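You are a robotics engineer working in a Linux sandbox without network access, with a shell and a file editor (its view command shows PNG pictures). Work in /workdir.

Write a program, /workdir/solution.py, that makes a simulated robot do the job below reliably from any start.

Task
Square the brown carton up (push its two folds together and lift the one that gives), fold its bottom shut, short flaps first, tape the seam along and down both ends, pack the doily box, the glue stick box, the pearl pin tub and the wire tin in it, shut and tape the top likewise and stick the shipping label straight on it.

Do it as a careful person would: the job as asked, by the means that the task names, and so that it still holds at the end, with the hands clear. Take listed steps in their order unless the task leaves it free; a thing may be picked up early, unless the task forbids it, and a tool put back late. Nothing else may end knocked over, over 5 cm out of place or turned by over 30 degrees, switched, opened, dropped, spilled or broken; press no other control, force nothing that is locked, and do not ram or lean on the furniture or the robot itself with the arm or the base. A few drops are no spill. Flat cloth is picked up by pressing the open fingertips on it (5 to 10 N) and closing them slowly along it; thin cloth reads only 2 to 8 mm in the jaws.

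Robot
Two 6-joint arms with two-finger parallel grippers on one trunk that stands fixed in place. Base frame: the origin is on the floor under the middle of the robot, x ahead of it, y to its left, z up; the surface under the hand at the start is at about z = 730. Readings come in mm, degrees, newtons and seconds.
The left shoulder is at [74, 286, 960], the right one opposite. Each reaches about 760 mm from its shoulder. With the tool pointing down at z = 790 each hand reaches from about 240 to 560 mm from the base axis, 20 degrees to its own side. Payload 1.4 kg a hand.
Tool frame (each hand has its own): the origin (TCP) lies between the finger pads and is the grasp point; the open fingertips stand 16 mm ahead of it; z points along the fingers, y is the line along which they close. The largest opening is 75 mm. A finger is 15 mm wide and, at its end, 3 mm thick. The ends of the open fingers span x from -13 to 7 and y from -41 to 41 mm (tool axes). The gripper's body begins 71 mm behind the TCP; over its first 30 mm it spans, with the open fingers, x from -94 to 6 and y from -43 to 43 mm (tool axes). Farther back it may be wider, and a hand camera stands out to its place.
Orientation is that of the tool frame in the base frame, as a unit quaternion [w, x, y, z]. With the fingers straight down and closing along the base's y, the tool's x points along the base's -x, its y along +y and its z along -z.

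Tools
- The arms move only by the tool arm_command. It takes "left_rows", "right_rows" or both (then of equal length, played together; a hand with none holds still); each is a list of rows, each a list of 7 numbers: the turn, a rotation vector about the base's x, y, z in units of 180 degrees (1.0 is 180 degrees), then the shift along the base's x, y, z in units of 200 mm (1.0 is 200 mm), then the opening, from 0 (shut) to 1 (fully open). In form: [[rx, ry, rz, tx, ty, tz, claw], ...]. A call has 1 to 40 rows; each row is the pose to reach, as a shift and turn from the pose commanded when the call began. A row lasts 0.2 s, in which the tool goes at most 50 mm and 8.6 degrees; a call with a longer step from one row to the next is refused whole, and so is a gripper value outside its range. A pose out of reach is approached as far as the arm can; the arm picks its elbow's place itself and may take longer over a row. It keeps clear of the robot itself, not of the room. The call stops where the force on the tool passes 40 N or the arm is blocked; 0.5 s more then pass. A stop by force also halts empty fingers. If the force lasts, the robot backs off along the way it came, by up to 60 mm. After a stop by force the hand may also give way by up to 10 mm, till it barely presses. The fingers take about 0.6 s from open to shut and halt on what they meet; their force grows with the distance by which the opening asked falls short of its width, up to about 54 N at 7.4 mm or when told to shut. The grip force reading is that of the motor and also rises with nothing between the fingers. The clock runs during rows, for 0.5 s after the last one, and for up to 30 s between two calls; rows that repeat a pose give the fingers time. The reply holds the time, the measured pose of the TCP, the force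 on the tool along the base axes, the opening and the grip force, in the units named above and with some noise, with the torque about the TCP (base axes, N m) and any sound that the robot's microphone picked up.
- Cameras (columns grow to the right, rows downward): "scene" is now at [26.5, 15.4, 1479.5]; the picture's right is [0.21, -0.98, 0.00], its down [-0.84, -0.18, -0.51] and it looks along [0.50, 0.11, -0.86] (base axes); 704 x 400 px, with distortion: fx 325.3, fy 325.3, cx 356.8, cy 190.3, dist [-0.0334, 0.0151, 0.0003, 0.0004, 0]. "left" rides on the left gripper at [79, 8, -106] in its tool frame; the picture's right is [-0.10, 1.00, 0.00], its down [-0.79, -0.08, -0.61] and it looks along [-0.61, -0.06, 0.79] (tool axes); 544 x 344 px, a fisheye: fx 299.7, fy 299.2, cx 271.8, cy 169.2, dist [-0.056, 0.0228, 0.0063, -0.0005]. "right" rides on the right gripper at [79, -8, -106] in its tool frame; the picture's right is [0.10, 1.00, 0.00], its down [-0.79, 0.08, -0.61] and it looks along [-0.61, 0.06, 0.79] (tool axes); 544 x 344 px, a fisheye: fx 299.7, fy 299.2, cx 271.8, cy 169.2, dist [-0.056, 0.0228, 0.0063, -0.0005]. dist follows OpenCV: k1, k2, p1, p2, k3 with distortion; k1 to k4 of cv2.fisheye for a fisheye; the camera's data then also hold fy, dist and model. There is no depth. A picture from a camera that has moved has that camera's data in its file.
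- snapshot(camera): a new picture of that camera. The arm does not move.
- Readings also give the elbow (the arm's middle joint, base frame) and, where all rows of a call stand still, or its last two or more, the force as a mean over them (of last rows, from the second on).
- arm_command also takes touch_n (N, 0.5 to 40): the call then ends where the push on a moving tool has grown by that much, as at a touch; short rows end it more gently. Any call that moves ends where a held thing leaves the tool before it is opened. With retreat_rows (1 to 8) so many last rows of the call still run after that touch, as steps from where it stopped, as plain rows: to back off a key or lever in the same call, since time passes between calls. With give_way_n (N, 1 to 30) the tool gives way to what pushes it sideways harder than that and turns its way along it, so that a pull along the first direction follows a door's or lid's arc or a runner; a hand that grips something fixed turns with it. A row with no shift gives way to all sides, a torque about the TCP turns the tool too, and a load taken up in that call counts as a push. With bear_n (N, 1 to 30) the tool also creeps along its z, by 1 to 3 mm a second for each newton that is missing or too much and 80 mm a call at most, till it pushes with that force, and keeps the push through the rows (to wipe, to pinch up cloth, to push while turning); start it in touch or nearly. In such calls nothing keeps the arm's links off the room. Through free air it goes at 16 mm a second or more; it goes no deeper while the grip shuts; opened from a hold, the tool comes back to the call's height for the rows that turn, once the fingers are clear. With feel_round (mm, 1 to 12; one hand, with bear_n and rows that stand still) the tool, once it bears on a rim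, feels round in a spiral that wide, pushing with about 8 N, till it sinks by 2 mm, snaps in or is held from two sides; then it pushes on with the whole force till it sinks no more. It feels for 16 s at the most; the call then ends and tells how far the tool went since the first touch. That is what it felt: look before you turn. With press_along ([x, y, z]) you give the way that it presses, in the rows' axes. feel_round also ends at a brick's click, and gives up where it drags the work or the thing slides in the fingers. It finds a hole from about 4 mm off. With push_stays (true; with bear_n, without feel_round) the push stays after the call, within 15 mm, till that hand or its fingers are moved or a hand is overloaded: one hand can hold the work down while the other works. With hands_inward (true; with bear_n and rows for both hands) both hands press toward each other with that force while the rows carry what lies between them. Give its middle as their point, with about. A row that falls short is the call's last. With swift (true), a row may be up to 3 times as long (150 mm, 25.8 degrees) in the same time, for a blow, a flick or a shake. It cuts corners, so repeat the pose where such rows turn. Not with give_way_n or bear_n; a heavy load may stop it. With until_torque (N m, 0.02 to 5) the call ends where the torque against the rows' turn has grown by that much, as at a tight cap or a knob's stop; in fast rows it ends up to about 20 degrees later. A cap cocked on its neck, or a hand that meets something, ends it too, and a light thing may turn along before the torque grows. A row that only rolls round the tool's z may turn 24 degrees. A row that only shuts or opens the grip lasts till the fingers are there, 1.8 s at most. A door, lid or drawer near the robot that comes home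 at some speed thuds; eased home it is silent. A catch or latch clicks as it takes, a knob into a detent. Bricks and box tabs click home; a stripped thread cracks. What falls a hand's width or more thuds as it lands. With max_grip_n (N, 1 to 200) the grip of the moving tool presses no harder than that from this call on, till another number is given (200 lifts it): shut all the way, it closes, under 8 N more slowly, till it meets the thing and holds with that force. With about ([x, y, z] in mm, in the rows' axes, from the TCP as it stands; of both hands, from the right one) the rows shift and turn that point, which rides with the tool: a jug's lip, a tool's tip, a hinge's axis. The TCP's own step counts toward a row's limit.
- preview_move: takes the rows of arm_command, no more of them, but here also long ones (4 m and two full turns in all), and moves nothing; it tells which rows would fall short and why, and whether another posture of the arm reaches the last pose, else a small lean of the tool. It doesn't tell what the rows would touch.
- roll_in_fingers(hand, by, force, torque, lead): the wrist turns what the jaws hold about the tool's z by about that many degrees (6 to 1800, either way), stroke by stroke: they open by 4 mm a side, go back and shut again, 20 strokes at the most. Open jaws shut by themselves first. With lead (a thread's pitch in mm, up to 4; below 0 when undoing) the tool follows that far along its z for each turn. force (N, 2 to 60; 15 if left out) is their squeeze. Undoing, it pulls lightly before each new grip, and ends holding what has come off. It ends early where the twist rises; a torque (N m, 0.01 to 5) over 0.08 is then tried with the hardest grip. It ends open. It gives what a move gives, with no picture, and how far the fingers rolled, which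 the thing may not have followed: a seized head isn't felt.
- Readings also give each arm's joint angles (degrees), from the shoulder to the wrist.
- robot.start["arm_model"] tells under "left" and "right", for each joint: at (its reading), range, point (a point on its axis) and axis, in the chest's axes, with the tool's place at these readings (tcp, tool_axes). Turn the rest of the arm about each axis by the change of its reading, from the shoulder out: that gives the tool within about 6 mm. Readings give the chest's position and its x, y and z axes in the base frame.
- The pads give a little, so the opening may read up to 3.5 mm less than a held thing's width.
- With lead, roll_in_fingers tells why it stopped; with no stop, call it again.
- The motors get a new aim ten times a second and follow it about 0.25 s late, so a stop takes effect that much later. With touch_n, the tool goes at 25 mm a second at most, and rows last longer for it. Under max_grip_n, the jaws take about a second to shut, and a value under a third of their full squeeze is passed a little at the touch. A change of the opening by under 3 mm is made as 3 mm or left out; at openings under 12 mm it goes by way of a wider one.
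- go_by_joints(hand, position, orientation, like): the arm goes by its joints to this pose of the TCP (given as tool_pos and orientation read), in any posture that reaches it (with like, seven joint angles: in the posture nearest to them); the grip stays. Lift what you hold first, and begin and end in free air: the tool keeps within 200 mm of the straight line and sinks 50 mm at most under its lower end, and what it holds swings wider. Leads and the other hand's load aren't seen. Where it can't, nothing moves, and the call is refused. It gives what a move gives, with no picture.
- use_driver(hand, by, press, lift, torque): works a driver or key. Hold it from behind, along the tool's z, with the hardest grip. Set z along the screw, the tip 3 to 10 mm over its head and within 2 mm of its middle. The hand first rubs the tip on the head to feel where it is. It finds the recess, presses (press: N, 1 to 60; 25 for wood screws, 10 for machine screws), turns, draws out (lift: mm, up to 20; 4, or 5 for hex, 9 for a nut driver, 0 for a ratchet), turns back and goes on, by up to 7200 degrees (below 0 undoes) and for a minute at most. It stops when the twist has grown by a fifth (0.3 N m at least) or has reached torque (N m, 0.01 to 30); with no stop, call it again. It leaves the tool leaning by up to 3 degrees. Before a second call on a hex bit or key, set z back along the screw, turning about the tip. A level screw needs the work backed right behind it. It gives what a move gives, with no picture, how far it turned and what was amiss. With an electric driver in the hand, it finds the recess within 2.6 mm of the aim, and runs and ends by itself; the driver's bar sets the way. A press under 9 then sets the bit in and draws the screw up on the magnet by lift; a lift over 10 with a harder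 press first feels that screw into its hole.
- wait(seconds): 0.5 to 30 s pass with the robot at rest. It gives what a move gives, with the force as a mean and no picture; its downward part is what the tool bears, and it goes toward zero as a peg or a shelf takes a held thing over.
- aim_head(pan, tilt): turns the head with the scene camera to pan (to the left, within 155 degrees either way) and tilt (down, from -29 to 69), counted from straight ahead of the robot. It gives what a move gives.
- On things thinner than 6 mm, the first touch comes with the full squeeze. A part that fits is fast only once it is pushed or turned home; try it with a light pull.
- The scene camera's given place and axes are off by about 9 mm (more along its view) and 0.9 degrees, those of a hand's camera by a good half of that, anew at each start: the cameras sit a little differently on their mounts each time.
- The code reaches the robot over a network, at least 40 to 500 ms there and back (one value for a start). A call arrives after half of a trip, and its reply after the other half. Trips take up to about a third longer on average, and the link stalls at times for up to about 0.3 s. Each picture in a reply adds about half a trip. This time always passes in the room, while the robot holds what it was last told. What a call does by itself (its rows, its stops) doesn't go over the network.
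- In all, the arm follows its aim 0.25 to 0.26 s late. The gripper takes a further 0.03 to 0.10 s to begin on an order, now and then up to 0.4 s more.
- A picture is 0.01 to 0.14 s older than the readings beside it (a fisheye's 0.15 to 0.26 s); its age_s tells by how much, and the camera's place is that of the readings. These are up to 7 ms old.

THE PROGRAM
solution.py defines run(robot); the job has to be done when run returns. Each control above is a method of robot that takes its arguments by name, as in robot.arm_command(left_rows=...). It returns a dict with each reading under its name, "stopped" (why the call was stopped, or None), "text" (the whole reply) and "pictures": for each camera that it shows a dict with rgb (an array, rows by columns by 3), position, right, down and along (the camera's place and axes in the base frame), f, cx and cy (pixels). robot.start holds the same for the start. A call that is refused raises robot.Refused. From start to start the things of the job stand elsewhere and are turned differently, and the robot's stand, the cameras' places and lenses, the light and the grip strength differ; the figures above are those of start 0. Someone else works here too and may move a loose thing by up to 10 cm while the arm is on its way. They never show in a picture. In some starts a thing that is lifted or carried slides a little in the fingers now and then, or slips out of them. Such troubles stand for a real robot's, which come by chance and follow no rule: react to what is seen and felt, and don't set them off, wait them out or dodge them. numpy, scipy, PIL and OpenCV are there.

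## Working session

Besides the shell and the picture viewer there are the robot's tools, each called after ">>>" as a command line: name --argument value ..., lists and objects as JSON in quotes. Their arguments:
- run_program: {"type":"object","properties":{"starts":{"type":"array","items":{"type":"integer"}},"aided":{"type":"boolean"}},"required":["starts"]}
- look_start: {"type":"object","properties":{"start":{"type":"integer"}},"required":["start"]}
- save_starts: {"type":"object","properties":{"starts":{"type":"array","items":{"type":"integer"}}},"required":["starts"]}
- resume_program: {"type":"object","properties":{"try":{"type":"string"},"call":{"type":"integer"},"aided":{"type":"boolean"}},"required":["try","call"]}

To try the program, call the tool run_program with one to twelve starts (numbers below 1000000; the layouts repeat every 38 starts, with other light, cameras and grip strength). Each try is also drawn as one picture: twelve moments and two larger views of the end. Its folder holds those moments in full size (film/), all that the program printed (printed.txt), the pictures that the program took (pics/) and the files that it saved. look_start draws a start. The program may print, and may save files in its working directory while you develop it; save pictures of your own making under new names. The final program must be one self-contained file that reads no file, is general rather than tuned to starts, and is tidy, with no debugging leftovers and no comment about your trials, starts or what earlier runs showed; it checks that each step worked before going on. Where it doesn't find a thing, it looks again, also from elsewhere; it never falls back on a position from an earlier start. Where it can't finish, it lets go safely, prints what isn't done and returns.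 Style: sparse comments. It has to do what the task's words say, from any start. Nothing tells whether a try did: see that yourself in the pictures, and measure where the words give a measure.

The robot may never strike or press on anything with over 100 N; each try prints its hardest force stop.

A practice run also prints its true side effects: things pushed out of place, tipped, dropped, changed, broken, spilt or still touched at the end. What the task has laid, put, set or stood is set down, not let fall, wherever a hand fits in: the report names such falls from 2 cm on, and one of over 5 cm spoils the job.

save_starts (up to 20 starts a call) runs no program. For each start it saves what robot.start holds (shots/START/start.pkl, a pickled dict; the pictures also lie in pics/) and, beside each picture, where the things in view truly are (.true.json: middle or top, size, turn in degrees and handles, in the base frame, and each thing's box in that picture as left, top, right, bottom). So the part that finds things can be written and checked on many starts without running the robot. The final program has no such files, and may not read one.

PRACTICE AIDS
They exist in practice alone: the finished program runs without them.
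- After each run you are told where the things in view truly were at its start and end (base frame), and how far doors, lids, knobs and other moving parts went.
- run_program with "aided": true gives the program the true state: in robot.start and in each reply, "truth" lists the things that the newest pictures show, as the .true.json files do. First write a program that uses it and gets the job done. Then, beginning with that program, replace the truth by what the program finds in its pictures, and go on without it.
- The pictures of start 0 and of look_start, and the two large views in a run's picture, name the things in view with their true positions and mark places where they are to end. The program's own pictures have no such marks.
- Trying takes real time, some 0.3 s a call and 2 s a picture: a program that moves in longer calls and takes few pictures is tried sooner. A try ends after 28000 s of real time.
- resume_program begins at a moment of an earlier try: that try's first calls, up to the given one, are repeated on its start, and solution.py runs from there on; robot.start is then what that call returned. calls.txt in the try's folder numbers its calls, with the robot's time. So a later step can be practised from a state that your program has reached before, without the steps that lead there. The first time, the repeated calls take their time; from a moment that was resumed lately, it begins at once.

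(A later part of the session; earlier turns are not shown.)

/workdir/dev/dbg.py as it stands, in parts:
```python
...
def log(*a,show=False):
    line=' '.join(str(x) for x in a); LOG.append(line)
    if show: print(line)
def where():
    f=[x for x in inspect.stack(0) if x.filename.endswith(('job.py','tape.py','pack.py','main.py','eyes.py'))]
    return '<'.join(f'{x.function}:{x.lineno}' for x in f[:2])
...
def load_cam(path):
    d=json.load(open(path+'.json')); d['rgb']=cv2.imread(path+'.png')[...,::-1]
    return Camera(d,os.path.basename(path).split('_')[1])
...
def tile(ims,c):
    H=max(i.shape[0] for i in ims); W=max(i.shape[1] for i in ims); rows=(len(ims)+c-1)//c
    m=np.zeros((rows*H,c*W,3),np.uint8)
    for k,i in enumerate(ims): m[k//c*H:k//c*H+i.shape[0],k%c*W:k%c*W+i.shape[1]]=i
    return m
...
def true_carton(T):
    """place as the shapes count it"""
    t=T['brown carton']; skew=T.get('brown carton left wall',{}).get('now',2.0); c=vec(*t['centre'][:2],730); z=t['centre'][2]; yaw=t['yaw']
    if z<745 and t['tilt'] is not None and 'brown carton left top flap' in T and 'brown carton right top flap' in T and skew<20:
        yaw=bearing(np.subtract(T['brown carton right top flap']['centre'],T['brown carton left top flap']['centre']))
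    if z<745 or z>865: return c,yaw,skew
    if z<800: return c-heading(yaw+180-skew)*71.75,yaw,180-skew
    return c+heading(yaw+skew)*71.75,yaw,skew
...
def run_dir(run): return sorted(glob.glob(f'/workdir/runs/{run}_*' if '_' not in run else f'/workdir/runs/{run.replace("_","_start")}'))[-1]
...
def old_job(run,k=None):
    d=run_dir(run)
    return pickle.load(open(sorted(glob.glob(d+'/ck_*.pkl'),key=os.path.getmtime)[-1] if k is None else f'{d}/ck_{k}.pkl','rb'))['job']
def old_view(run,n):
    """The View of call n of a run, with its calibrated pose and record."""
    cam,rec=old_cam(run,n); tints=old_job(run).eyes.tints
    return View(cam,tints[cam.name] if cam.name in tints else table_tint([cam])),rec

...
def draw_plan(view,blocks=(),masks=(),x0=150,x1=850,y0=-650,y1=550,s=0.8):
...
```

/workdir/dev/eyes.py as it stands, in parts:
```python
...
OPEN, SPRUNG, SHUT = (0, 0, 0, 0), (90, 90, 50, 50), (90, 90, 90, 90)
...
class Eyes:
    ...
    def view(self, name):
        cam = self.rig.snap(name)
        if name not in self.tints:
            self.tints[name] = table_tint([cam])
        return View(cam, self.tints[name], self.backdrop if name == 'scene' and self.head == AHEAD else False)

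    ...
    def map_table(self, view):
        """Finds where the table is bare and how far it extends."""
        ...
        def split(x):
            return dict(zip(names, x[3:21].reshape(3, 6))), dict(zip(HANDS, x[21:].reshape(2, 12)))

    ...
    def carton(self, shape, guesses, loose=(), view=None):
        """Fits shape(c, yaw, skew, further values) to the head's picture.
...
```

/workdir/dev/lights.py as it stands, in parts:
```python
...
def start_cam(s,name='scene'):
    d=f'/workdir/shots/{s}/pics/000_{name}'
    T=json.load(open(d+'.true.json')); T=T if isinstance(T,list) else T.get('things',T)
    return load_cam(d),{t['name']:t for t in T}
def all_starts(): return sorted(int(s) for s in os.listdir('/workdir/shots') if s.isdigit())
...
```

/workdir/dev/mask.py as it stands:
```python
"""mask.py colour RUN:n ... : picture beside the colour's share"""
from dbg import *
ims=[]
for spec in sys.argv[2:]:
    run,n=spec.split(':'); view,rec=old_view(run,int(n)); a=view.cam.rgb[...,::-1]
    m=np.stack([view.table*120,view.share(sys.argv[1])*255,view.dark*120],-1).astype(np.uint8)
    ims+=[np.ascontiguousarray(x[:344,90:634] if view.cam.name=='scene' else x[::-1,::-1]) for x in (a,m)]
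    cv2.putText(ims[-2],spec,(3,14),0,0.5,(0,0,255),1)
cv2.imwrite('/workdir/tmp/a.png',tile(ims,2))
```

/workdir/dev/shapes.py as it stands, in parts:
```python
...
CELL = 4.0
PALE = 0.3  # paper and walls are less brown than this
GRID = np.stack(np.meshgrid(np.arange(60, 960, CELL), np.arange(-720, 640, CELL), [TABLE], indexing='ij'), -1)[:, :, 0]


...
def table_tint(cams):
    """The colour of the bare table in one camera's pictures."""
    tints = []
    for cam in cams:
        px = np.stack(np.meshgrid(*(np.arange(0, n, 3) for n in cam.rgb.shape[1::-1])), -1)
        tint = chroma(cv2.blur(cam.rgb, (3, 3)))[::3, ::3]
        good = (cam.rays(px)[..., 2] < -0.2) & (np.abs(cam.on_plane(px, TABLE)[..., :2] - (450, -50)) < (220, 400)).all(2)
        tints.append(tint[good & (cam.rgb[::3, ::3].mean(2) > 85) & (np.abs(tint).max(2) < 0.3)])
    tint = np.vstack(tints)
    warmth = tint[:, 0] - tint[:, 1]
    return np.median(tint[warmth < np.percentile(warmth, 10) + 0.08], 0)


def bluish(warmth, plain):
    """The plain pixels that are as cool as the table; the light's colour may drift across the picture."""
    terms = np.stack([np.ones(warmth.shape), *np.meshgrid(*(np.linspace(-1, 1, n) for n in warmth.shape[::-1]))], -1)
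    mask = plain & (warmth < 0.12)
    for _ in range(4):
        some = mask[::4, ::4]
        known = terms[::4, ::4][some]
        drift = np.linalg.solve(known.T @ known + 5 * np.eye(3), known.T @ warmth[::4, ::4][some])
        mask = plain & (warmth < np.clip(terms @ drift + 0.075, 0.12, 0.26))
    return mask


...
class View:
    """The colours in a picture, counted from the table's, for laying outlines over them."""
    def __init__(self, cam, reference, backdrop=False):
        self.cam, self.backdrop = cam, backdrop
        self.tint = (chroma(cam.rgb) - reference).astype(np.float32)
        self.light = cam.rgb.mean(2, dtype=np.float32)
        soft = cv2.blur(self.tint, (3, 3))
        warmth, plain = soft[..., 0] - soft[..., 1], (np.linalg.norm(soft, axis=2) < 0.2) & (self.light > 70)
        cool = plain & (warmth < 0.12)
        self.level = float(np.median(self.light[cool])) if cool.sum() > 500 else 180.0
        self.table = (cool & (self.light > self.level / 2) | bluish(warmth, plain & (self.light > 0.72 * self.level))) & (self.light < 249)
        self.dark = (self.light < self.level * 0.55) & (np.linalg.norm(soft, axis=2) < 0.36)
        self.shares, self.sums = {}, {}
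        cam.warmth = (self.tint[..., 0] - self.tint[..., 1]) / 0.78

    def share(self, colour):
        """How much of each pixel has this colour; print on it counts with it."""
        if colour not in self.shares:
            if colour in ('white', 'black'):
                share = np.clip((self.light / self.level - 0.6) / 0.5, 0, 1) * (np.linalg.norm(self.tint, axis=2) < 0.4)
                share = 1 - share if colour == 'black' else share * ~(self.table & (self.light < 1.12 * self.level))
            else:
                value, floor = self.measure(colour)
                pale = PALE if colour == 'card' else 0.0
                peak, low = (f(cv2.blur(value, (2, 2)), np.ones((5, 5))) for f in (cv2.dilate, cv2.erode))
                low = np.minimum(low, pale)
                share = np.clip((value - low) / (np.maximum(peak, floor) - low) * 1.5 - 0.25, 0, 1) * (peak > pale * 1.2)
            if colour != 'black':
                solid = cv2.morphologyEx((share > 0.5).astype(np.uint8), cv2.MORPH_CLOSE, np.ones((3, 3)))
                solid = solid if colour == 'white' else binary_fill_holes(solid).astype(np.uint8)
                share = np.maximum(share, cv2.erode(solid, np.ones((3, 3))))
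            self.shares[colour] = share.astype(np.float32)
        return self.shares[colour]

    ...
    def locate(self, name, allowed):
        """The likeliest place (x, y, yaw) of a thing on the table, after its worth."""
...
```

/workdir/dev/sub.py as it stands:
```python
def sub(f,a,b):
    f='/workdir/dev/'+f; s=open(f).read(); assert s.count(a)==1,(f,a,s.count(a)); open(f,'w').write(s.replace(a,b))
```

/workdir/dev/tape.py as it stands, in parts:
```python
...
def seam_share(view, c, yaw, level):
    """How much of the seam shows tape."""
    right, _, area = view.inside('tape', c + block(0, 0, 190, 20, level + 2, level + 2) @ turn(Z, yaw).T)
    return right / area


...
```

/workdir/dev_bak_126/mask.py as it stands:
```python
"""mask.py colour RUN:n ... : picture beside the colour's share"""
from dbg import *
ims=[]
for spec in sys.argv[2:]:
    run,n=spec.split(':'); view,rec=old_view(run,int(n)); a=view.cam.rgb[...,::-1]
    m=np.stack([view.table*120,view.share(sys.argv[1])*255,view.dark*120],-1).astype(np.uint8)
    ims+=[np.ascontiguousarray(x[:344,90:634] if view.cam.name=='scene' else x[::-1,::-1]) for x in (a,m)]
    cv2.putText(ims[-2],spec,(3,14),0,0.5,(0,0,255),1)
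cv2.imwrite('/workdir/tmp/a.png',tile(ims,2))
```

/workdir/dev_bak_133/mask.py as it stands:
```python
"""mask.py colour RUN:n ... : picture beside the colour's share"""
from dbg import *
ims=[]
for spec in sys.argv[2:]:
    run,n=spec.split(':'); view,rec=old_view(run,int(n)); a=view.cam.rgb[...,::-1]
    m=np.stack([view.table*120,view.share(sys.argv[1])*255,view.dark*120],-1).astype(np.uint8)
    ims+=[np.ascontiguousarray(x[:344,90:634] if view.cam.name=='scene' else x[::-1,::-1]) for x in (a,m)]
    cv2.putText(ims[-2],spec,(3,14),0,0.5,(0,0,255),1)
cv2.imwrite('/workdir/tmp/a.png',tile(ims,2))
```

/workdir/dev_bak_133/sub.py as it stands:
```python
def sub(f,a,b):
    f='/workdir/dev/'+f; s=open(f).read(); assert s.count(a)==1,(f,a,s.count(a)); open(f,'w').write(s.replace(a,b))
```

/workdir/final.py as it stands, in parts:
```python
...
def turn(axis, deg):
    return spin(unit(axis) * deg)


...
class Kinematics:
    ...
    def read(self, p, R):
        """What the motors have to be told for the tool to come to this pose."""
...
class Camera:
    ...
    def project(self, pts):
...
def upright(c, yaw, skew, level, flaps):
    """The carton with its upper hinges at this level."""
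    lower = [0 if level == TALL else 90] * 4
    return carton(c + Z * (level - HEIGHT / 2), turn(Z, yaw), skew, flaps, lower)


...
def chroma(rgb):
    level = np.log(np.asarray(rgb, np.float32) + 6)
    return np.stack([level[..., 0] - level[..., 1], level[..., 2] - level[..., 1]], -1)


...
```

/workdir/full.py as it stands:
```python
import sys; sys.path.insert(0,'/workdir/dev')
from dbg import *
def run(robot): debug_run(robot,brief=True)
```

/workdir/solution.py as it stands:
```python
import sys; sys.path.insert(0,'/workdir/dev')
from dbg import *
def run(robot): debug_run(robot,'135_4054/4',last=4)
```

```bash
cd /workdir; cp -r dev dev_bak_137; cd dev; python3 - <<'E'
from sub import sub
sub('shapes.py','''PALE = 0.3  # paper and walls are less brown than this
''','''PALE = 0.3  # paper and walls are less brown than this
LIGHT_BLUE = vec(-0.08, 0.09)  # the table's colour, for a camera that shows it white
''')
sub('shapes.py','''    """The colour of the bare table in one camera's pictures."""
    tints = []
''','''    """The colour of the bare table in one camera's pictures; None if they are overexposed."""
    tints, clipped = [], []
''')
sub('shapes.py','''        tints.append(tint[good & (cam.rgb[::3, ::3].mean(2) > 85) & (np.abs(tint).max(2) < 0.3)])
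    tint = np.vstack(tints)
''','''        good &= (cam.rgb[::3, ::3].mean(2) > 85) & (np.abs(tint).max(2) < 0.3)
        tints.append(tint[good])
        clipped.append(cam.rgb[::3, ::3, 2][good] > 252)
    if np.concatenate(clipped).mean() > 0.45:
        return None
    tint = np.vstack(tints)
''')
sub('shapes.py','''        self.tint = (chroma(cam.rgb) - reference).astype(np.float32)
        self.light = cam.rgb.mean(2, dtype=np.float32)
''','''        self.tint = (unclipped(cam.rgb) if reference is None else chroma(cam.rgb) - reference).astype(np.float32)
        self.light = cam.rgb.mean(2, dtype=np.float32)
''')
sub('shapes.py','''        self.table = (cool & (self.light > self.level / 2) | bluish(warmth, plain & (self.light > 0.72 * self.level))) & (self.light < 249)
''','''        self.table = cool & (self.light > self.level / 2) | bluish(warmth, plain & (self.light > 0.72 * self.level))
        self.table &= (self.light < 249) | (reference is None)
''')
sub('shapes.py','''share * ~(self.table & (self.light < 1.12 * self.level))''','''share * ~(self.table & (self.light < min(1.12 * self.level, 249)))''')
sub('shapes.py','''def bluish(warmth, plain):''','''def unclipped(rgb):
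    """The colours of an overexposed picture, counted from the table's: white is taken for table, and pale yellow for card."""
    tint = chroma(rgb) - LIGHT_BLUE * np.clip((255 - rgb[..., :1]) / 30 + (255 - rgb[..., 2:]) / 50, 0, 1)
    card = (rgb[..., 0] > 250) & (tint[..., 1] > -0.75)
    tint[..., 0] = np.where(card, np.maximum(tint[..., 0], -0.72 * tint[..., 1]), tint[..., 0])
    return tint


def bluish(warmth, plain):''')
E
cat > /tmp/o2.py <<'E'
import sys; sys.path.insert(0,'/workdir/dev')
from lights import *
np.set_printoptions(precision=2)
n=0
for s in all_starts():
    cam,T=start_cam(s)
    if table_tint([cam]) is None: print('over',s)
ims=[]
for path in ('/workdir/runs/118_start1036/pics/006_scene','/workdir/shots/2065/pics/000_scene'):
    cam=load_cam(path); t=table_tint([cam]); view=View(cam,t); eyes=Eyes(None); eyes.map_table(view); print(t,view.level)
    for name in (FLAT,GUN,LABEL,*SIZE): print('  ',name,*view.locate(name,eyes.on_table))
    m=np.stack([view.table*160,view.share('card')*255,view.dark*120],-1).astype(np.uint8)
    ims+=[m,draw_plan(view,masks=[(eyes.bare,(0,0,255)),(eyes.extent,(255,0,0))],s=0.57)]
cv2.imwrite('/workdir/tmp/a.png',tile(ims,2))
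E
python3 /tmp/o2.py; python3 lights.py 2065
```

```text
over 1036
over 2065
None 254.6666717529297
   flat carton 0.9669713313601356 [360.14  -7.11 -61.75]
   tape gun 0.8416875959122428 [ 493.52 -434.62   22.62]
   shipping label 0.93880105 [505.5  247.25 -93.75]
   doily box 0.0 [0. 0. 0.]
   glue stick box 0.9295607774456208 [ 270.41  313.5  -101.69]
   pearl pin tub 0.8692985220238488 [ 588.86 -224.64    0.  ]
   wire tin 0.0 [0. 0. 0.]
None 255.0
   flat carton 0.8887053554742838 [415.01 -63.27 -60.81]
   tape gun 0.7415772707448981 [ 507.6  -386.08   24.56]
   shipping label 0.947134 [600.5  341.31 -94.5 ]
   doily box 0.0 [0. 0. 0.]
   glue stick box 0.8968847352146669 [483.67 138.45 -22.19]
   pearl pin tub 0.46749188239263917 [ 547.01 -378.55    0.  ]
   wire tin 0.0 [0. 0. 0.]Traceback (most recent call last):
  File "/workdir/dev/lights.py", line 29, in <module>
    if weak or sat>0.3 or len(S)<12: print(s,f'level {l:.0f} sat {sat:.2f} white {wh:.2f} tint {tint[0]:.2f} {tint[1]:.2f}',' | '.join(weak))
                                                                                                ~~~~^^^
TypeError: 'NoneType' object is not subscriptable
```

View /workdir/tmp/a.png

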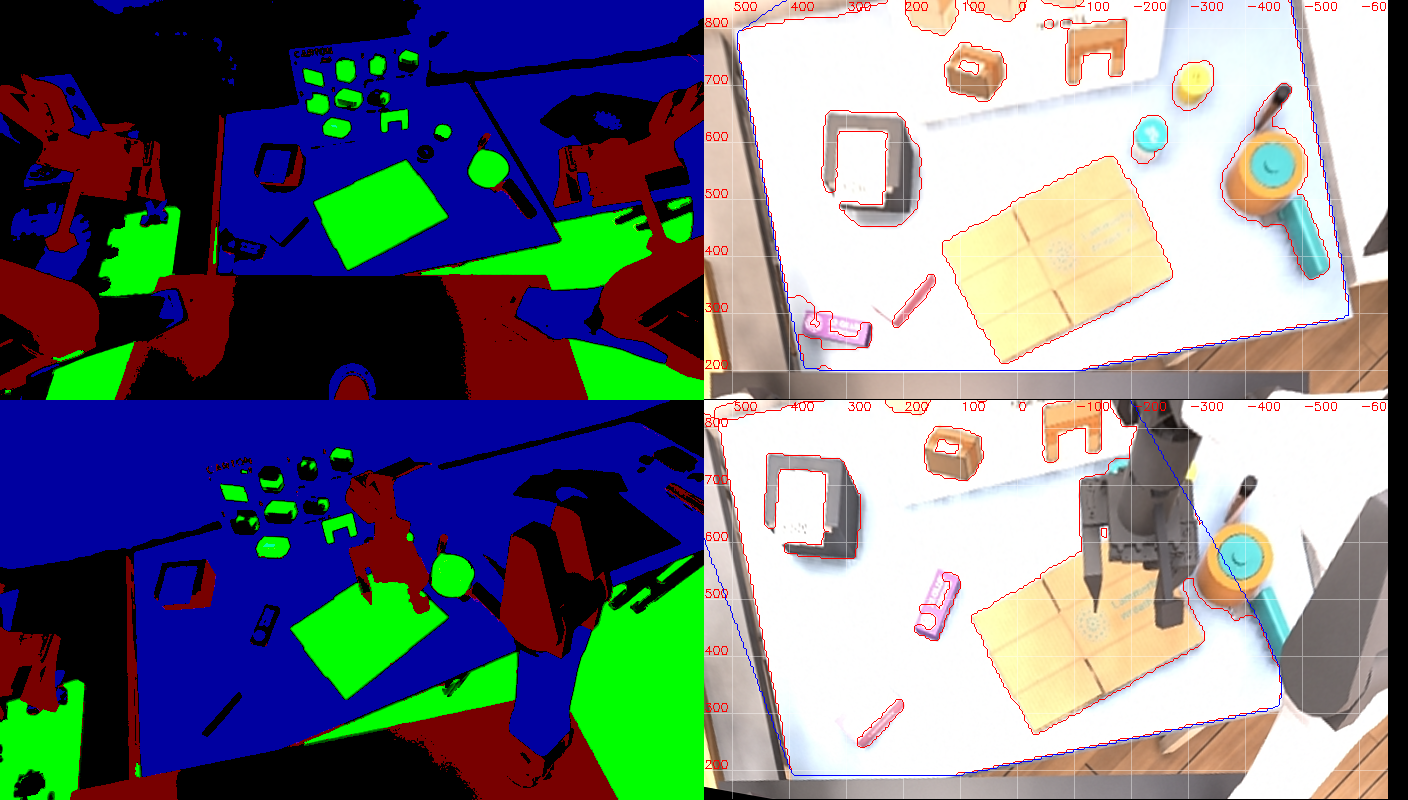

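```bash
cd /workdir/dev; sed -i 's/(tint\[..., 1\] > -0.75)/(tint[..., 1] > -0.55)/' shapes.py; sed -i "s/ tint {tint\[0\]:.2f} {tint\[1\]:.2f}/ tint {tint}/" lights.py; python3 - <<'E'
import cv2,numpy as np
a=cv2.imread('/workdir/runs/118_start1036/pics/006_scene.png')[...,::-1]
print(a[126:139:2,443]); print(a[222:236:2,286])
E
python3 /tmp/o2.py | head -12; cp /workdir/full.py /workdir/solution.py
```

```text
[[253 253 148]
 [255 254 126]
 [255 255 124]
 [255 255 127]
 [255 255 137]
 [243 213  99]
 [216 180  94]]
[[255 255 255]
 [255 255 255]
 [255 255 255]
 [255 255 255]
 [255 255 255]
 [255 255 255]
 [255 253 253]]
over 1036
over 2065
None 254.6666717529297
   flat carton 0.9670894069846862 [360.32  -7.11 -61.75]
   tape gun 0.8416875959122428 [ 493.52 -434.62   22.62]
   shipping label 0.93880105 [505.5  247.25 -93.75]
   doily box 0.0 [0. 0. 0.]
   glue stick box 0.9295607774456208 [ 270.41  313.5  -101.69]
   pearl pin tub 0.8692985220238488 [ 588.86 -224.64    0.  ]
   wire tin 0.8690608156063383 [ 692.26 -302.37    0.  ]
None 255.0
   flat carton 0.8887053554742838 [415.01 -63.27 -60.81]
```

>>> run_program --starts '[1036,2065]' --aided true

```text
start 1036: the program ran to its end; ended at 561 s after 376 calls; force stops 0; side effects: none; picture: runs/138_start1036/film.png
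truly, at the start (base frame, mm): brown carton middle [352.0, -16.0, 732.0], turned -63.0 degrees; doily box middle [326.0, 185.0, 746.0], turned 142.0 degrees; brown carton inside top [317.0, -34.0, 803.0], turned -63.0 degrees; glue stick box middle [262.0, 298.0, 741.0], turned -101.0 degrees; pearl pin tub middle [581.0, -236.0, 747.0], turned 35.0 degrees; wire tin middle [682.0, -313.0, 743.0], turned -10.0 degrees; shipping label middle [494.0, 233.0, 805.0], turned -94.0 degrees; brown carton left wall middle [339.0, 10.0, 738.0], turned to 2.0 degrees (shut 90.0, open 0.0); brown carton left top flap middle [408.0, 46.0, 738.0], turned to 0.0 degrees (shut 90.0, open 0.0); brown carton left bottom flap middle [270.0, -25.0, 738.0], turned to 0.0 degrees (shut 90.0, open 0.0); brown carton front top flap middle [425.0, 21.0, 732.0], turned to 0.0 degrees (shut 90.0, open 0.0); brown carton front bottom flap middle [280.0, -54.0, 732.0], turned to 0.0 degrees (shut 90.0, open 0.0); label feeder middle [520.0, 232.0, 767.0], turned -94.0 degrees; brown carton back wall middle [416.0, -141.0, 741.0], turned to 178.0 degrees (shut 90.0, open 0.0); brown carton back top flap middle [489.0, -104.0, 741.0], turned to 0.0 degrees (shut 90.0, open 0.0); brown carton back bottom flap middle [344.0, -178.0, 741.0], turned to 0.0 degrees (shut 90.0, open 0.0)
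truly, at the end (base frame, mm): brown carton middle [353.0, -106.0, 846.0], turned -45.0 degrees; doily box middle [377.0, 306.0, 746.0], turned -119.0 degrees; brown carton inside top [403.0, -55.0, 886.0], turned -45.0 degrees; glue stick box middle [262.0, 298.0, 741.0], turned -101.0 degrees; pearl pin tub middle [553.0, -285.0, 747.0], turned 31.0 degrees; wire tin middle [457.0, -318.0, 743.0], turned -26.0 degrees; shipping label middle [494.0, 233.0, 805.0], turned -94.0 degrees; doily ruffle middle [249.0, 539.0, 769.0], turned 31.0 degrees; doily ruffle middle [167.0, 523.0, 769.0], turned -16.0 degrees; ribbon bow middle [355.0, 559.0, 762.0], turned 101.0 degrees; doily ruffle middle [233.0, 623.0, 769.0], turned -110.0 degrees; pick board middle [241.0, 581.0, 743.0], turned -79.0 degrees; doily ruffle middle [316.0, 639.0, 769.0], turned -63.0 degrees; doily ruffle middle [151.0, 607.0, 769.0], turned -157.0 degrees; teal tape gun middle [513.0, -449.0, 759.0], turned 57.0 degrees; label feeder middle [520.0, 232.0, 767.0], turned -94.0 degrees
truly, parts that move: brown carton left wall turns from 90 (shut) to 0 (open) degrees: 2 at the start, 2 to 135 on the way, 87.3 at the end; brown carton left top flap turns from 90 (shut) to 0 (open) degrees: 0 at the start, 0 to 0 on the way, 0 at the end; brown carton left bottom flap turns from 90 (shut) to 0 (open) degrees: 0 at the start, -5 to 97 on the way, 89.9 at the end; brown carton front top flap turns from 90 (shut) to 0 (open) degrees: 0 at the start, 0 to 3.1 on the way, 2 at the end; brown carton front bottom flap turns from 90 (shut) to 0 (open) degrees: 0 at the start, 0 to 90.4 on the way, 90.3 at the end; brown carton back wall turns from 90 (shut) to 0 (open) degrees: 178 at the start, 45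 to 178 on the way, 92.7 at the end; brown carton back top flap turns from 90 (shut) to 0 (open) degrees: 0 at the start, -0.9 to 3.2 on the way, -0.7 at the end; brown carton back bottom flap turns from 90 (shut) to 0 (open) degrees: 0 at the start, -1.4 to 90.3 on the way, 90.3 at the end
!! #227 Upset the pearl pin tub has moved confirm:137<take:60
!! #336 Upset the carton doesn't stand as it should standing:71<tape_seam:194
!! #340 Upset the carton doesn't stand as it should standing:71<tape_seam:186
!! #344 Upset the carton doesn't stand as it should standing:71<tape_seam:186
!! #348 Upset the carton doesn't stand as it should standing:71<tape_seam:186
!! #352 Upset the carton doesn't stand as it should standing:71<tape_seam:186
@369 taped [0.0, 1.0, 1.0] 0.3s
!! #369 Upset the tape doesn't run along the whole seam and down both ends tape_seam:196<attempt:15
!! #373 Upset the carton doesn't stand as it should standing:71<tape_seam:186
!! #376 Stuck the carton doesn't stand as it should attempt:19
STUCK in 5 taping the bottom c[353, -106, 846] y-45 t90 bbf=90 fbf=90 ftf=2 lbf=90 lw=87 rbf=90

start 2065: the program ran to its end; ended at 1466 s after 751 calls; force stops 0; side effects: none; picture: runs/138_start2065/film.png
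truly, at the start (base frame, mm): brown carton middle [412.0, -67.0, 732.0], turned -62.0 degrees; doily box middle [299.0, 249.0, 746.0], turned -45.0 degrees; brown carton inside top [377.0, -85.0, 803.0], turned -62.0 degrees; glue stick box middle [485.0, 130.0, 741.0], turned -23.0 degrees; pearl pin tub middle [684.0, -189.0, 747.0], turned -91.0 degrees; wire tin middle [700.0, -291.0, 743.0], turned -65.0 degrees; shipping label middle [604.0, 332.0, 805.0], turned -95.0 degrees; doily ruffle middle [285.0, 574.0, 769.0], turned 31.0 degrees; doily ruffle middle [202.0, 558.0, 769.0], turned -16.0 degrees; brown carton front bottom flap middle [340.0, -104.0, 732.0], turned to 0.0 degrees (shut 90.0, open 0.0); brown carton left bottom flap middle [329.0, -76.0, 738.0], turned to 0.0 degrees (shut 90.0, open 0.0); brown carton back bottom flap middle [404.0, -228.0, 741.0], turned to 0.0 degrees (shut 90.0, open 0.0); brown carton left wall middle [398.0, -40.0, 738.0], turned to 2.0 degrees (shut 90.0, open 0.0); brown carton back wall middle [476.0, -191.0, 741.0], turned to 178.0 degrees (shut 90.0, open 0.0); ribbon bow middle [390.0, 595.0, 762.0], turned 101.0 degrees; doily ruffle middle [268.0, 659.0, 769.0], turned -110.0 degrees
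truly, at the end (base frame, mm): brown carton middle [361.0, -115.0, 846.0], turned -42.0 degrees; doily box middle [303.0, 252.0, 746.0], turned -41.0 degrees; brown carton inside top [409.0, -62.0, 886.0], turned -42.0 degrees; glue stick box middle [524.0, 190.0, 741.0], turned -43.0 degrees; pearl pin tub middle [458.0, -256.0, 747.0], turned -95.0 degrees; wire tin middle [409.0, -336.0, 743.0], turned -71.0 degrees; shipping label middle [604.0, 332.0, 805.0], turned -95.0 degrees; doily ruffle middle [285.0, 574.0, 769.0], turned 31.0 degrees; doily ruffle middle [202.0, 558.0, 769.0], turned -16.0 degrees; ribbon bow middle [390.0, 595.0, 762.0], turned 101.0 degrees; doily ruffle middle [268.0, 659.0, 769.0], turned -110.0 degrees; doily ruffle middle [186.0, 643.0, 769.0], turned -157.0 degrees; pick board middle [277.0, 617.0, 743.0], turned -79.0 degrees; doily ruffle middle [351.0, 675.0, 769.0], turned -63.0 degrees; teal tape gun middle [528.0, -401.0, 759.0], turned 64.0 degrees; brown carton front bottom flap middle [385.0, -88.0, 892.0], turned to 90.3 degrees (shut 90.0, open 0.0)
truly, parts that move: brown carton front bottom flap turns from 90 (shut) to 0 (open) degrees: 0 at the start, -0.5 to 90.5 on the way, 90.3 at the end; brown carton left bottom flap turns from 90 (shut) to 0 (open) degrees: 0 at the start, -5 to 96.4 on the way, 89.9 at the end; brown carton back bottom flap turns from 90 (shut) to 0 (open) degrees: 0 at the start, -1.3 to 90.4 on the way, 90.3 at the end; brown carton left wall turns from 90 (shut) to 0 (open) degrees: 2 at the start, 2 to 135 on the way, 87.3 at the end; brown carton back wall turns from 90 (shut) to 0 (open) degrees: 178 at the start, 45 to 178 on the way, 92.7 at the end; brown carton left top flap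 turns from 90 (shut) to 0 (open) degrees: 0 at the start, 0 to 0 on the way, 0 at the end; brown carton front top flap turns from 90 (shut) to 0 (open) degrees: 0 at the start, 0 to 4.3 on the way, 1.4 at the end; brown carton back top flap turns from 90 (shut) to 0 (open) degrees: 0 at the start, -2.8 to 1.9 on the way, -1.1 at the end
@342 taped [-0.0, 1.0, 1.0] 0.3s
!! #342 Upset the tape doesn't run along the whole seam and down both ends tape_seam:196<attempt:15
@407 taped [0.0, 1.0, 1.0] 0.3s
!! #407 Upset the tape doesn't run along the whole seam and down both ends tape_seam:196<attempt:15
@470 taped [-0.0, 1.0, 1.0] 0.3s
!! #470 Upset the tape doesn't run along the whole seam and down both ends tape_seam:196<attempt:15
@546 taped [-0.0, 1.0, 1.0] 0.3s
!! #546 Upset the tape doesn't run along the whole seam and down both ends tape_seam:196<attempt:15
@611 taped [-0.0, 1.0, 1.0] 0.3s
!! #611 Upset the tape doesn't run along the whole seam and down both ends tape_seam:196<attempt:15
@674 taped [0.0, 1.0, 1.0] 0.3s
!! #674 Upset the tape doesn't run along the whole seam and down both ends tape_seam:196<attempt:15
@748 taped [0.0, 1.0, 1.0] 0.3s
!! #748 Upset the tape doesn't run along the whole seam and down both ends tape_seam:196<attempt:15
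!! #751 Stuck the tape doesn't run along the whole seam and down both ends attempt:19
STUCK in 5 taping the bottom c[361, -115, 846] y-42 t90 bbf=90 fbf=90 lbf=90 lw=87 rbf=91
```

```bash
cd /workdir/dev; grep -n "^@3[2-7]" ../runs/138_start1036/log.txt | cut -c1-170 | head -14;  grep "^@3[0-4]" ../runs/138_start2065/log.txt | cut -c1-170 | tail -8
```

```text
338:@336 carton [409.5 -57.2] -44.5 skew 86.2 [90.  90.  90.  90.2] agree 0.45 err [3.4 0.5] 0.5 -1.1 | c[353, -106, 846] y-45 t90 bbf=90 fbf=90 lbf=90 lw=87 rbf=90 0.1s
339:@336 carton [409.5 -57.2] -44.5 skew 86.2 [90.  90.  90.  90.2] agree 0.45 err [3.4 0.5] 0.5 -1.1 | c[353, -106, 846] y-45 t90 bbf=90 fbf=90 lbf=90 lw=87 rbf=90 0.1s
344:@340 carton [410.  -57.2] -44.8 skew 86.4 [90. 90. 90. 90.] agree 0.45 err [3.9 0.5] 0.2 -0.9 | c[353, -106, 846] y-45 t90 bbf=90 fbf=90 lbf=90 lw=87 rbf=90 0.1s
345:@340 carton [410.  -57.2] -44.8 skew 86.4 [90. 90. 90. 90.] agree 0.45 err [3.9 0.5] 0.2 -0.9 | c[353, -106, 846] y-45 t90 bbf=90 fbf=90 lbf=90 lw=87 rbf=90 0.1s
350:@344 carton [409.7 -57.3] -44.5 skew 86.4 [90. 90. 90. 90.] agree 0.45 err [3.6 0.4] 0.5 -0.9 | c[353, -106, 846] y-45 t90 bbf=90 fbf=90 lbf=90 lw=87 rbf=90 0.1s
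351:@344 carton [409.7 -57.3] -44.5 skew 86.4 [90. 90. 90. 90.] agree 0.45 err [3.6 0.4] 0.5 -0.9 | c[353, -106, 846] y-45 t90 bbf=90 fbf=90 lbf=90 lw=87 rbf=90 0.1s
356:@348 carton [409.6 -57.2] -44.5 skew 86.1 [90.  90.  90.  90.5] agree 0.45 err [3.5 0.5] 0.5 -1.2 | c[353, -106, 846] y-45 t90 bbf=90 fbf=90 lbf=90 lw=87 rbf=90 0.1s
357:@348 carton [409.6 -57.2] -44.5 skew 86.1 [90.  90.  90.  90.5] agree 0.45 err [3.5 0.5] 0.5 -1.2 | c[353, -106, 846] y-45 t90 bbf=90 fbf=90 lbf=90 lw=87 rbf=90 0.1s
362:@352 carton [409.6 -57.3] -44.5 skew 86.4 [90. 90. 90. 90.] agree 0.44 err [3.6 0.4] 0.5 -0.9 | c[353, -106, 846] y-45 t90 bbf=90 fbf=90 lbf=90 lw=87 rbf=90 0.1s
363:@352 carton [410.4 -57.3] -45.0 skew 86.4 [90. 90. 90. 90.] agree 0.45 err [4.4 0.4] 0.0 -0.9 | c[353, -106, 846] y-45 t90 bbf=90 fbf=90 lbf=90 lw=87 rbf=90 0.1s
368:@356 carton [409.6 -57.2] -44.6 skew 86.2 [90.  90.  90.  90.2] agree 0.45 err [3.6 0.5] 0.4 -1.1 | c[353, -106, 846] y-45 t90 bbf=90 fbf=90 lbf=90 lw=87 rbf=90 0.1s
369:@356 carton [409.7 -57.2] -44.6 skew 86.1 [90.  90.  90.  90.5] agree 0.45 err [3.6 0.5] 0.4 -1.2 | c[353, -106, 846] y-45 t90 bbf=90 fbf=90 lbf=90 lw=87 rbf=90 0.1s
370:@357 locate tape gun worth 0.83 [ 517.3 -451.6   57.2] err [ 4.3 -2.6] 0.2 0.3s
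371:@357 locate upturned tape gun worth 0.22 [ 525.4 -323.5  108. ] err [ 12.4 125.5] 51.0 0.1s
@331 carton [409.7 -60.2] -44.2 skew 86.4 [90. 90. 90. 90.] agree 0.48 err [1.6 1.5] 0.8 -0.9 | c[355, -110, 846] y-45 t90 bbf=90 fbf=90 ftf=2 lbf=90 lw=87 rbf=92 0.1s
@342 taped [-0.0, 1.0, 1.0] 0.3s
@346 carton [409.9 -60.2] -44.7 skew 86.3 [90.  90.  79.5 90. ] agree 0.47 err [1.9 1.5] 0.3 -1.0 | c[355, -110, 846] y-45 t90 bbf=90 fbf=90 ftf=2 lbf=90 lw=87 rbf=92 0.1
@346 carton [409.9 -60.2] -44.7 skew 86.3 [90.  90.  79.5 90. ] agree 0.47 err [1.9 1.5] 0.3 -1.0 | c[355, -110, 846] y-45 t90 bbf=90 fbf=90 ftf=2 lbf=90 lw=87 rbf=92 0.2
@347 locate tape gun worth 0.85 [ 533.3 -399.3   64.4] err [4.3 1.7] 0.4 0.2s
@347 locate upturned tape gun worth 0.20 [ 463.7 -297.   152. ] err [-65.3 104. ] 88.0 0.1s
@348 carton [410.6 -60.3] -44.3 skew 86.6 [90.  90.  80.  89.8] agree 0.48 err [2.5 1.4] 0.7 -0.7 | c[355, -110, 846] y-45 t90 bbf=90 fbf=90 ftf=2 lbf=90 lw=87 rbf=92 0.1
@348 carton [409.8 -60.3] -44.3 skew 86.6 [90.  90.  80.  89.5] agree 0.47 err [1.7 1.4] 0.7 -0.7 | c[355, -110, 846] y-45 t90 bbf=90 fbf=90 ftf=2 lbf=90 lw=87 rbf=92 0.2
```

```bash
cd /workdir/dev; python3 mask.py card 138_1036:336 138_2065:331; python3 - <<'E'
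from dbg import *
np.set_printoptions(precision=2)
for run,n in (('138_1036',336),('138_2065',331),('135_4043',None)):
    if n is None:
        V=pickle.load(open(run_dir(run)+'/views.pkl','rb'))
        L=open(run_dir(run)+'/log.txt').read().split('\n'); i=[k for k,l in enumerate(L) if ' taped ' in l][0]
        n=int([l for l in L[:i] if l.startswith('@') and ' carton ' in l][-1].split()[0][1:])
    view,rec=old_view(run,n); c,yaw,_=true_carton(rec['truth'])
    print(run,n)
    for v in (-55,-35,-15,0,15,35,55):
        px=np.rint(view.cam.project(c+turn(Z,yaw)@vec(30,v,TALL+2))).astype(int); print('  ',v,view.cam.rgb[px[1],px[0]],view.tint[px[1],px[0]])
E
```

```text
138_1036 336
   -55 [255 255 255] [-0.  0.]
   -35 [254 254 254] [ 0. -0.]
   -15 [255 255 255] [-0.  0.]
   0 [243 225 188] [ 0.16 -0.26]
   15 [249 245 195] [ 0.1  -0.31]
   35 [246 237 188] [ 0.12 -0.32]
   55 [255 209  95] [ 0.27 -0.85]
138_2065 331
   -55 [204 255 255] [-0.14 -0.09]
   -35 [199 255 255] [-0.16 -0.09]
   -15 [255 255 255] [-0.  0.]
   0 [255 254 235] [ 0.08 -0.11]
   15 [255 255 238] [ 0.07 -0.1 ]
   35 [241 230 187] [ 0.13 -0.29]
   55 [255 209 106] [ 0.27 -0.74]
135_4043 311
   -55 [154 174 202] [-0.01  0.03]
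   -35 [146 165 191] [-0.01  0.02]
   -15 [108 121 138] [0.   0.01]
   0 [43 92 87] [-0.58 -0.17]
   15 [ 94 145 133] [-0.3 -0.2]
   35 [130 122 114] [ 0.17 -0.18]
   55 [179 124  67] [ 0.46 -0.69]
```

View /workdir/tmp/a.png

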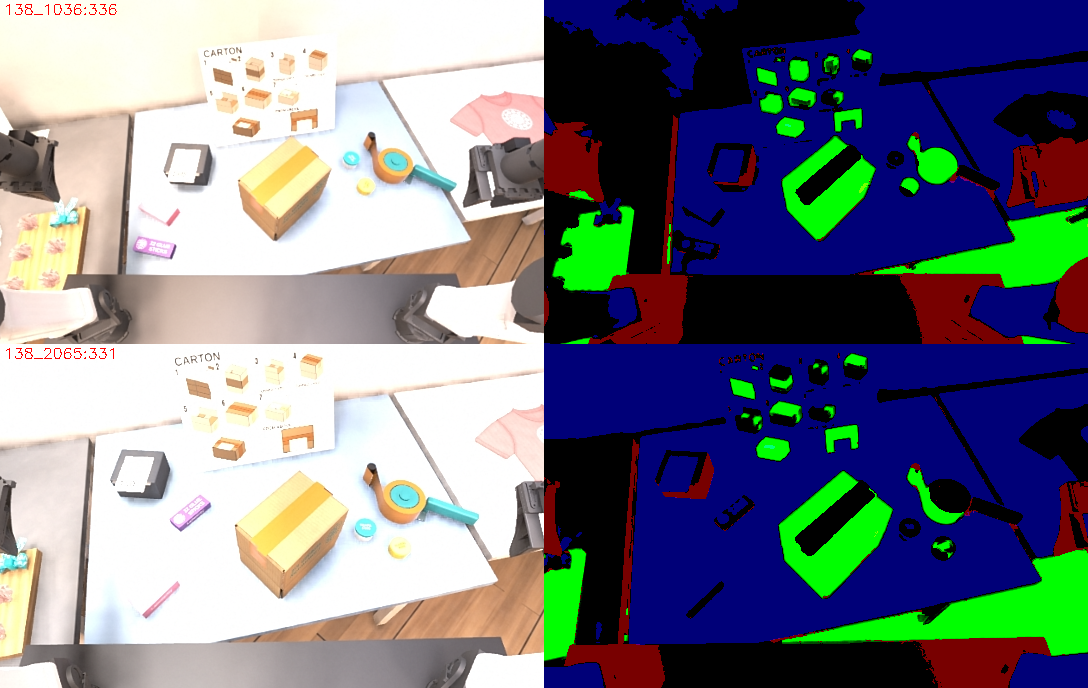

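```bash
cd /workdir/dev; python3 - <<'E'
from sub import sub
sub('shapes.py','''    card = (rgb[..., 0] > 250) & (tint[..., 1] > -0.55)
''','''    card = (rgb[..., 0] > 250) & ((tint[..., 1] > -0.55) | (rgb[..., 1] < 238))
''')
sub('shapes.py','''white is taken for table, and pale yellow for card."""''','''white is taken for table, and card gets its red back."""''')
E
python3 /tmp/o2.py | sed -n 3,11p; python3 - <<'E'
import sys; sys.path.insert(0,'/workdir/dev')
from dbg import *
for run,n,c,yaw in (('138_1036',336,vec(409.5,-57.2,730),-44.5),('138_2065',331,vec(409.7,-60.2,730),-44.2)):
    view,rec=old_view(run,n); e=old_job(run).eyes
    print(seam_share(view,c,yaw,TALL), e.carton(lambda *a: upright(*a,TALL,SHUT),[(c,yaw,87)],(),view)[4], view.locate(TIN,e.on_table))
E
```

```text
None 254.6666717529297
   flat carton 0.9669713313601356 [360.14  -7.11 -61.75]
   tape gun 0.8416875959122428 [ 493.52 -434.62   22.62]
   shipping label 0.93880105 [505.5  247.25 -93.75]
   doily box 0.0 [0. 0. 0.]
   glue stick box 0.9295607774456208 [ 270.41  313.5  -101.69]
   pearl pin tub 0.8692985220238488 [ 588.86 -224.64    0.  ]
   wire tin 0.8380272136194321 [ 692.32 -302.57    0.  ]
None 255.0
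1.0001812140417383 0.7800598030061943 (0.0, array([0., 0., 0.]))
0.9998752434531498 0.8272380580902178 (0.0, array([0., 0., 0.]))
```

>>> run_program --starts '[1036,2065]' --aided true

```text
start 1036: the program ran to its end; ended at 1131 s after 688 calls; force stops 0; side effects: none; picture: runs/139_start1036/film.png
truly, at the start (base frame, mm): brown carton middle [352.0, -16.0, 732.0], turned -63.0 degrees; doily box middle [326.0, 185.0, 746.0], turned 142.0 degrees; brown carton inside top [317.0, -34.0, 803.0], turned -63.0 degrees; glue stick box middle [262.0, 298.0, 741.0], turned -101.0 degrees; pearl pin tub middle [581.0, -236.0, 747.0], turned 35.0 degrees; wire tin middle [682.0, -313.0, 743.0], turned -10.0 degrees; shipping label middle [494.0, 233.0, 805.0], turned -94.0 degrees; brown carton left wall middle [339.0, 10.0, 738.0], turned to 2.0 degrees (shut 90.0, open 0.0); brown carton left top flap middle [408.0, 46.0, 738.0], turned to 0.0 degrees (shut 90.0, open 0.0); brown carton left bottom flap middle [270.0, -25.0, 738.0], turned to 0.0 degrees (shut 90.0, open 0.0); brown carton front top flap middle [425.0, 21.0, 732.0], turned to 0.0 degrees (shut 90.0, open 0.0); brown carton front bottom flap middle [280.0, -54.0, 732.0], turned to 0.0 degrees (shut 90.0, open 0.0); label feeder middle [520.0, 232.0, 767.0], turned -94.0 degrees; brown carton back wall middle [416.0, -141.0, 741.0], turned to 178.0 degrees (shut 90.0, open 0.0); brown carton back top flap middle [489.0, -104.0, 741.0], turned to 0.0 degrees (shut 90.0, open 0.0); brown carton back bottom flap middle [344.0, -178.0, 741.0], turned to 0.0 degrees (shut 90.0, open 0.0)
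truly, at the end (base frame, mm): brown carton middle [471.0, -6.0, 777.0], turned -54.0 degrees; shipping label middle [393.0, -53.0, 825.0], turned -144.0 degrees; doily ruffle middle [249.0, 539.0, 769.0], turned 31.0 degrees; doily ruffle middle [167.0, 523.0, 769.0], turned -16.0 degrees; ribbon bow middle [355.0, 559.0, 762.0], turned 101.0 degrees; doily ruffle middle [233.0, 623.0, 769.0], turned -110.0 degrees; pick board middle [241.0, 581.0, 743.0], turned -79.0 degrees; doily ruffle middle [316.0, 639.0, 769.0], turned -63.0 degrees; doily ruffle middle [151.0, 607.0, 769.0], turned -157.0 degrees; teal tape gun middle [486.0, -447.0, 759.0], turned 22.0 degrees; label feeder middle [520.0, 232.0, 767.0], turned -94.0 degrees; brown carton back wall middle [359.0, -96.0, 777.0], turned to 92.7 degrees (shut 90.0, open 0.0); brown carton back top flap middle [388.0, -75.0, 823.0], turned to 90.1 degrees (shut 90.0, open 0.0); brown carton right top flap middle [453.0, -105.0, 819.0], turned to 89.8 degrees (shut 90.0, open 0.0); brown carton right wall middle [475.0, -133.0, 777.0], turned to 87.3 degrees (shut 90.0, open 0.0); brown carton left wall middle [354.0, 31.0, 777.0], turned to 87.3 degrees (shut 90.0, open 0.0)
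truly, parts that move: brown carton left wall turns from 90 (shut) to 0 (open) degrees: 2 at the start, 2 to 135 on the way, 87.3 at the end; brown carton left top flap turns from 90 (shut) to 0 (open) degrees: 0 at the start, -4.8 to 98.4 on the way, 89.8 at the end; brown carton left bottom flap turns from 90 (shut) to 0 (open) degrees: 0 at the start, -4.8 to 98.5 on the way, 89.7 at the end; brown carton front top flap turns from 90 (shut) to 0 (open) degrees: 0 at the start, -2 to 90.3 on the way, 90.2 at the end; brown carton front bottom flap turns from 90 (shut) to 0 (open) degrees: 0 at the start, -0.2 to 90.5 on the way, 90 at the end; brown carton back wall turns from 90 (shut) to 0 (open) degrees: 178 at the start, 45 to 178 on the way, 92.7 at the end; brown carton back top flap turns from 90 (shut) to 0 (open) degrees: 0 at the start, -1.8 to 90.3 on the way, 90.1 at the end; brown carton back bottom flap turns from 90 (shut) to 0 (open) degrees: 0 at the start, -2 to 90.3 on the way, 90 at the end
@330 taped [1.0, 1.0, 1.0] 0.3s
!! #370 Upset the glue stick box has moved confirm:137<take:60
  #388 stow:188<pack:241 {'touch_n': 8} L [374.2  36.7 771.4] F[-2.2  0.6  2.8] o39.1   {'the left forearm leant on something, up to 7 N': ''}
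  #389 stow:192<pack:241 {'max_grip_n': 200} L [377.5  33.5 769.6] F[-0.4  0.3  2.3] o48.3   {'the left forearm leant on something, up to 7 N': ''}
  #390 stow:194<pack:241  L [349.9  16.1 947.3] F[ 2.9 -2.8  0.5] o48.3   {'the left forearm leant on something, up to 6 N': ''}
!! #415 Upset the doily box has moved confirm:137<take:60
@634 taped [1.0, 1.0, 1.0] 0.3s
  ~ label -1.7899093627929688 1.0986842105263157
== done call 688 t1131 c[471, -6, 777] y-54 t90 bbf=90 btf=90 fbf=90 ftf=90 lbf=90 ltf=90 lw=87 rbf=90 rtf=90 | doily -21,-5,23 y10 t0 | glue -23,55,18 y10 t3 | pearl 1,5,56 y-52 t0 | wire -51,-5,52 y-77 t0 | shipping -11,-19,95 y-90 t0

start 2065: the program ran to its end; ended at 1193 s after 648 calls; force stops 0; side effects: none; picture: runs/139_start2065/film.png
truly, at the start (base frame, mm): brown carton middle [412.0, -67.0, 732.0], turned -62.0 degrees; doily box middle [299.0, 249.0, 746.0], turned -45.0 degrees; brown carton inside top [377.0, -85.0, 803.0], turned -62.0 degrees; glue stick box middle [485.0, 130.0, 741.0], turned -23.0 degrees; pearl pin tub middle [684.0, -189.0, 747.0], turned -91.0 degrees; wire tin middle [700.0, -291.0, 743.0], turned -65.0 degrees; shipping label middle [604.0, 332.0, 805.0], turned -95.0 degrees; doily ruffle middle [285.0, 574.0, 769.0], turned 31.0 degrees; doily ruffle middle [202.0, 558.0, 769.0], turned -16.0 degrees; brown carton front bottom flap middle [340.0, -104.0, 732.0], turned to 0.0 degrees (shut 90.0, open 0.0); brown carton left bottom flap middle [329.0, -76.0, 738.0], turned to 0.0 degrees (shut 90.0, open 0.0); brown carton back bottom flap middle [404.0, -228.0, 741.0], turned to 0.0 degrees (shut 90.0, open 0.0); brown carton left wall middle [398.0, -40.0, 738.0], turned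 to 2.0 degrees (shut 90.0, open 0.0); brown carton back wall middle [476.0, -191.0, 741.0], turned to 178.0 degrees (shut 90.0, open 0.0); ribbon bow middle [390.0, 595.0, 762.0], turned 101.0 degrees; doily ruffle middle [268.0, 659.0, 769.0], turned -110.0 degrees
truly, at the end (base frame, mm): brown carton middle [468.0, -8.0, 777.0], turned -51.0 degrees; shipping label middle [387.0, -61.0, 826.0], turned -141.0 degrees; doily ruffle middle [285.0, 574.0, 769.0], turned 31.0 degrees; doily ruffle middle [202.0, 558.0, 769.0], turned -16.0 degrees; ribbon bow middle [390.0, 595.0, 762.0], turned 101.0 degrees; doily ruffle middle [268.0, 659.0, 769.0], turned -110.0 degrees; doily ruffle middle [186.0, 643.0, 769.0], turned -157.0 degrees; pick board middle [277.0, 617.0, 743.0], turned -79.0 degrees; doily ruffle middle [351.0, 675.0, 769.0], turned -63.0 degrees; teal tape gun middle [498.0, -397.0, 759.0], turned 22.0 degrees; brown carton back wall middle [360.0, -103.0, 777.0], turned to 92.7 degrees (shut 90.0, open 0.0); brown carton back top flap middle [388.0, -80.0, 823.0], turned to 90.1 degrees (shut 90.0, open 0.0); brown carton right top flap middle [454.0, -108.0, 819.0], turned to 90.9 degrees (shut 90.0, open 0.0); brown carton right wall middle [478.0, -135.0, 777.0], turned to 87.3 degrees (shut 90.0, open 0.0); label feeder middle [630.0, 330.0, 767.0], turned -95.0 degrees
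truly, parts that move: brown carton front bottom flap turns from 90 (shut) to 0 (open) degrees: 0 at the start, -0.4 to 90.4 on the way, 90 at the end; brown carton left bottom flap turns from 90 (shut) to 0 (open) degrees: 0 at the start, -4.8 to 96.7 on the way, 89.7 at the end; brown carton back bottom flap turns from 90 (shut) to 0 (open) degrees: 0 at the start, -1.3 to 90.3 on the way, 90 at the end; brown carton left wall turns from 90 (shut) to 0 (open) degrees: 2 at the start, 2 to 135 on the way, 87.3 at the end; brown carton back wall turns from 90 (shut) to 0 (open) degrees: 178 at the start, 45 to 178 on the way, 92.7 at the end; brown carton left top flap turns from 90 (shut) to 0 (open) degrees: 0 at the start, -5 to 96.5 on the way, 89.9 at the end; brown carton front top flap turns from 90 (shut) to 0 (open) degrees: 0 at the start, -1.3 to 90.3 on the way, 90.2 at the end; brown carton back top flap turns from 90 (shut) to 0 (open) degrees: 0 at the start, -1.8 to 90.4 on the way, 90.1 at the end
@336 taped [1.0, 1.0, 1.0] 0.3s
@584 taped [1.0, 1.0, 1.0] 0.3s
!! #591 Upset the shipping label has moved confirm:137<take_label:250
  ~ label 0.0 1.0634233610341643
== done call 648 t1192 c[468, -8, 777] y-51 t90 bbf=90 btf=90 fbf=90 ftf=90 lbf=90 ltf=90 lw=87 rbf=90 rtf=91 | doily -22,-11,23 y4 t0 | glue -20,46,18 y5 t0 | pearl -4,-6,56 y40 t0 | wire -56,-11,52 y60 t0 | shipping -13,-25,96 y-90 t0
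```

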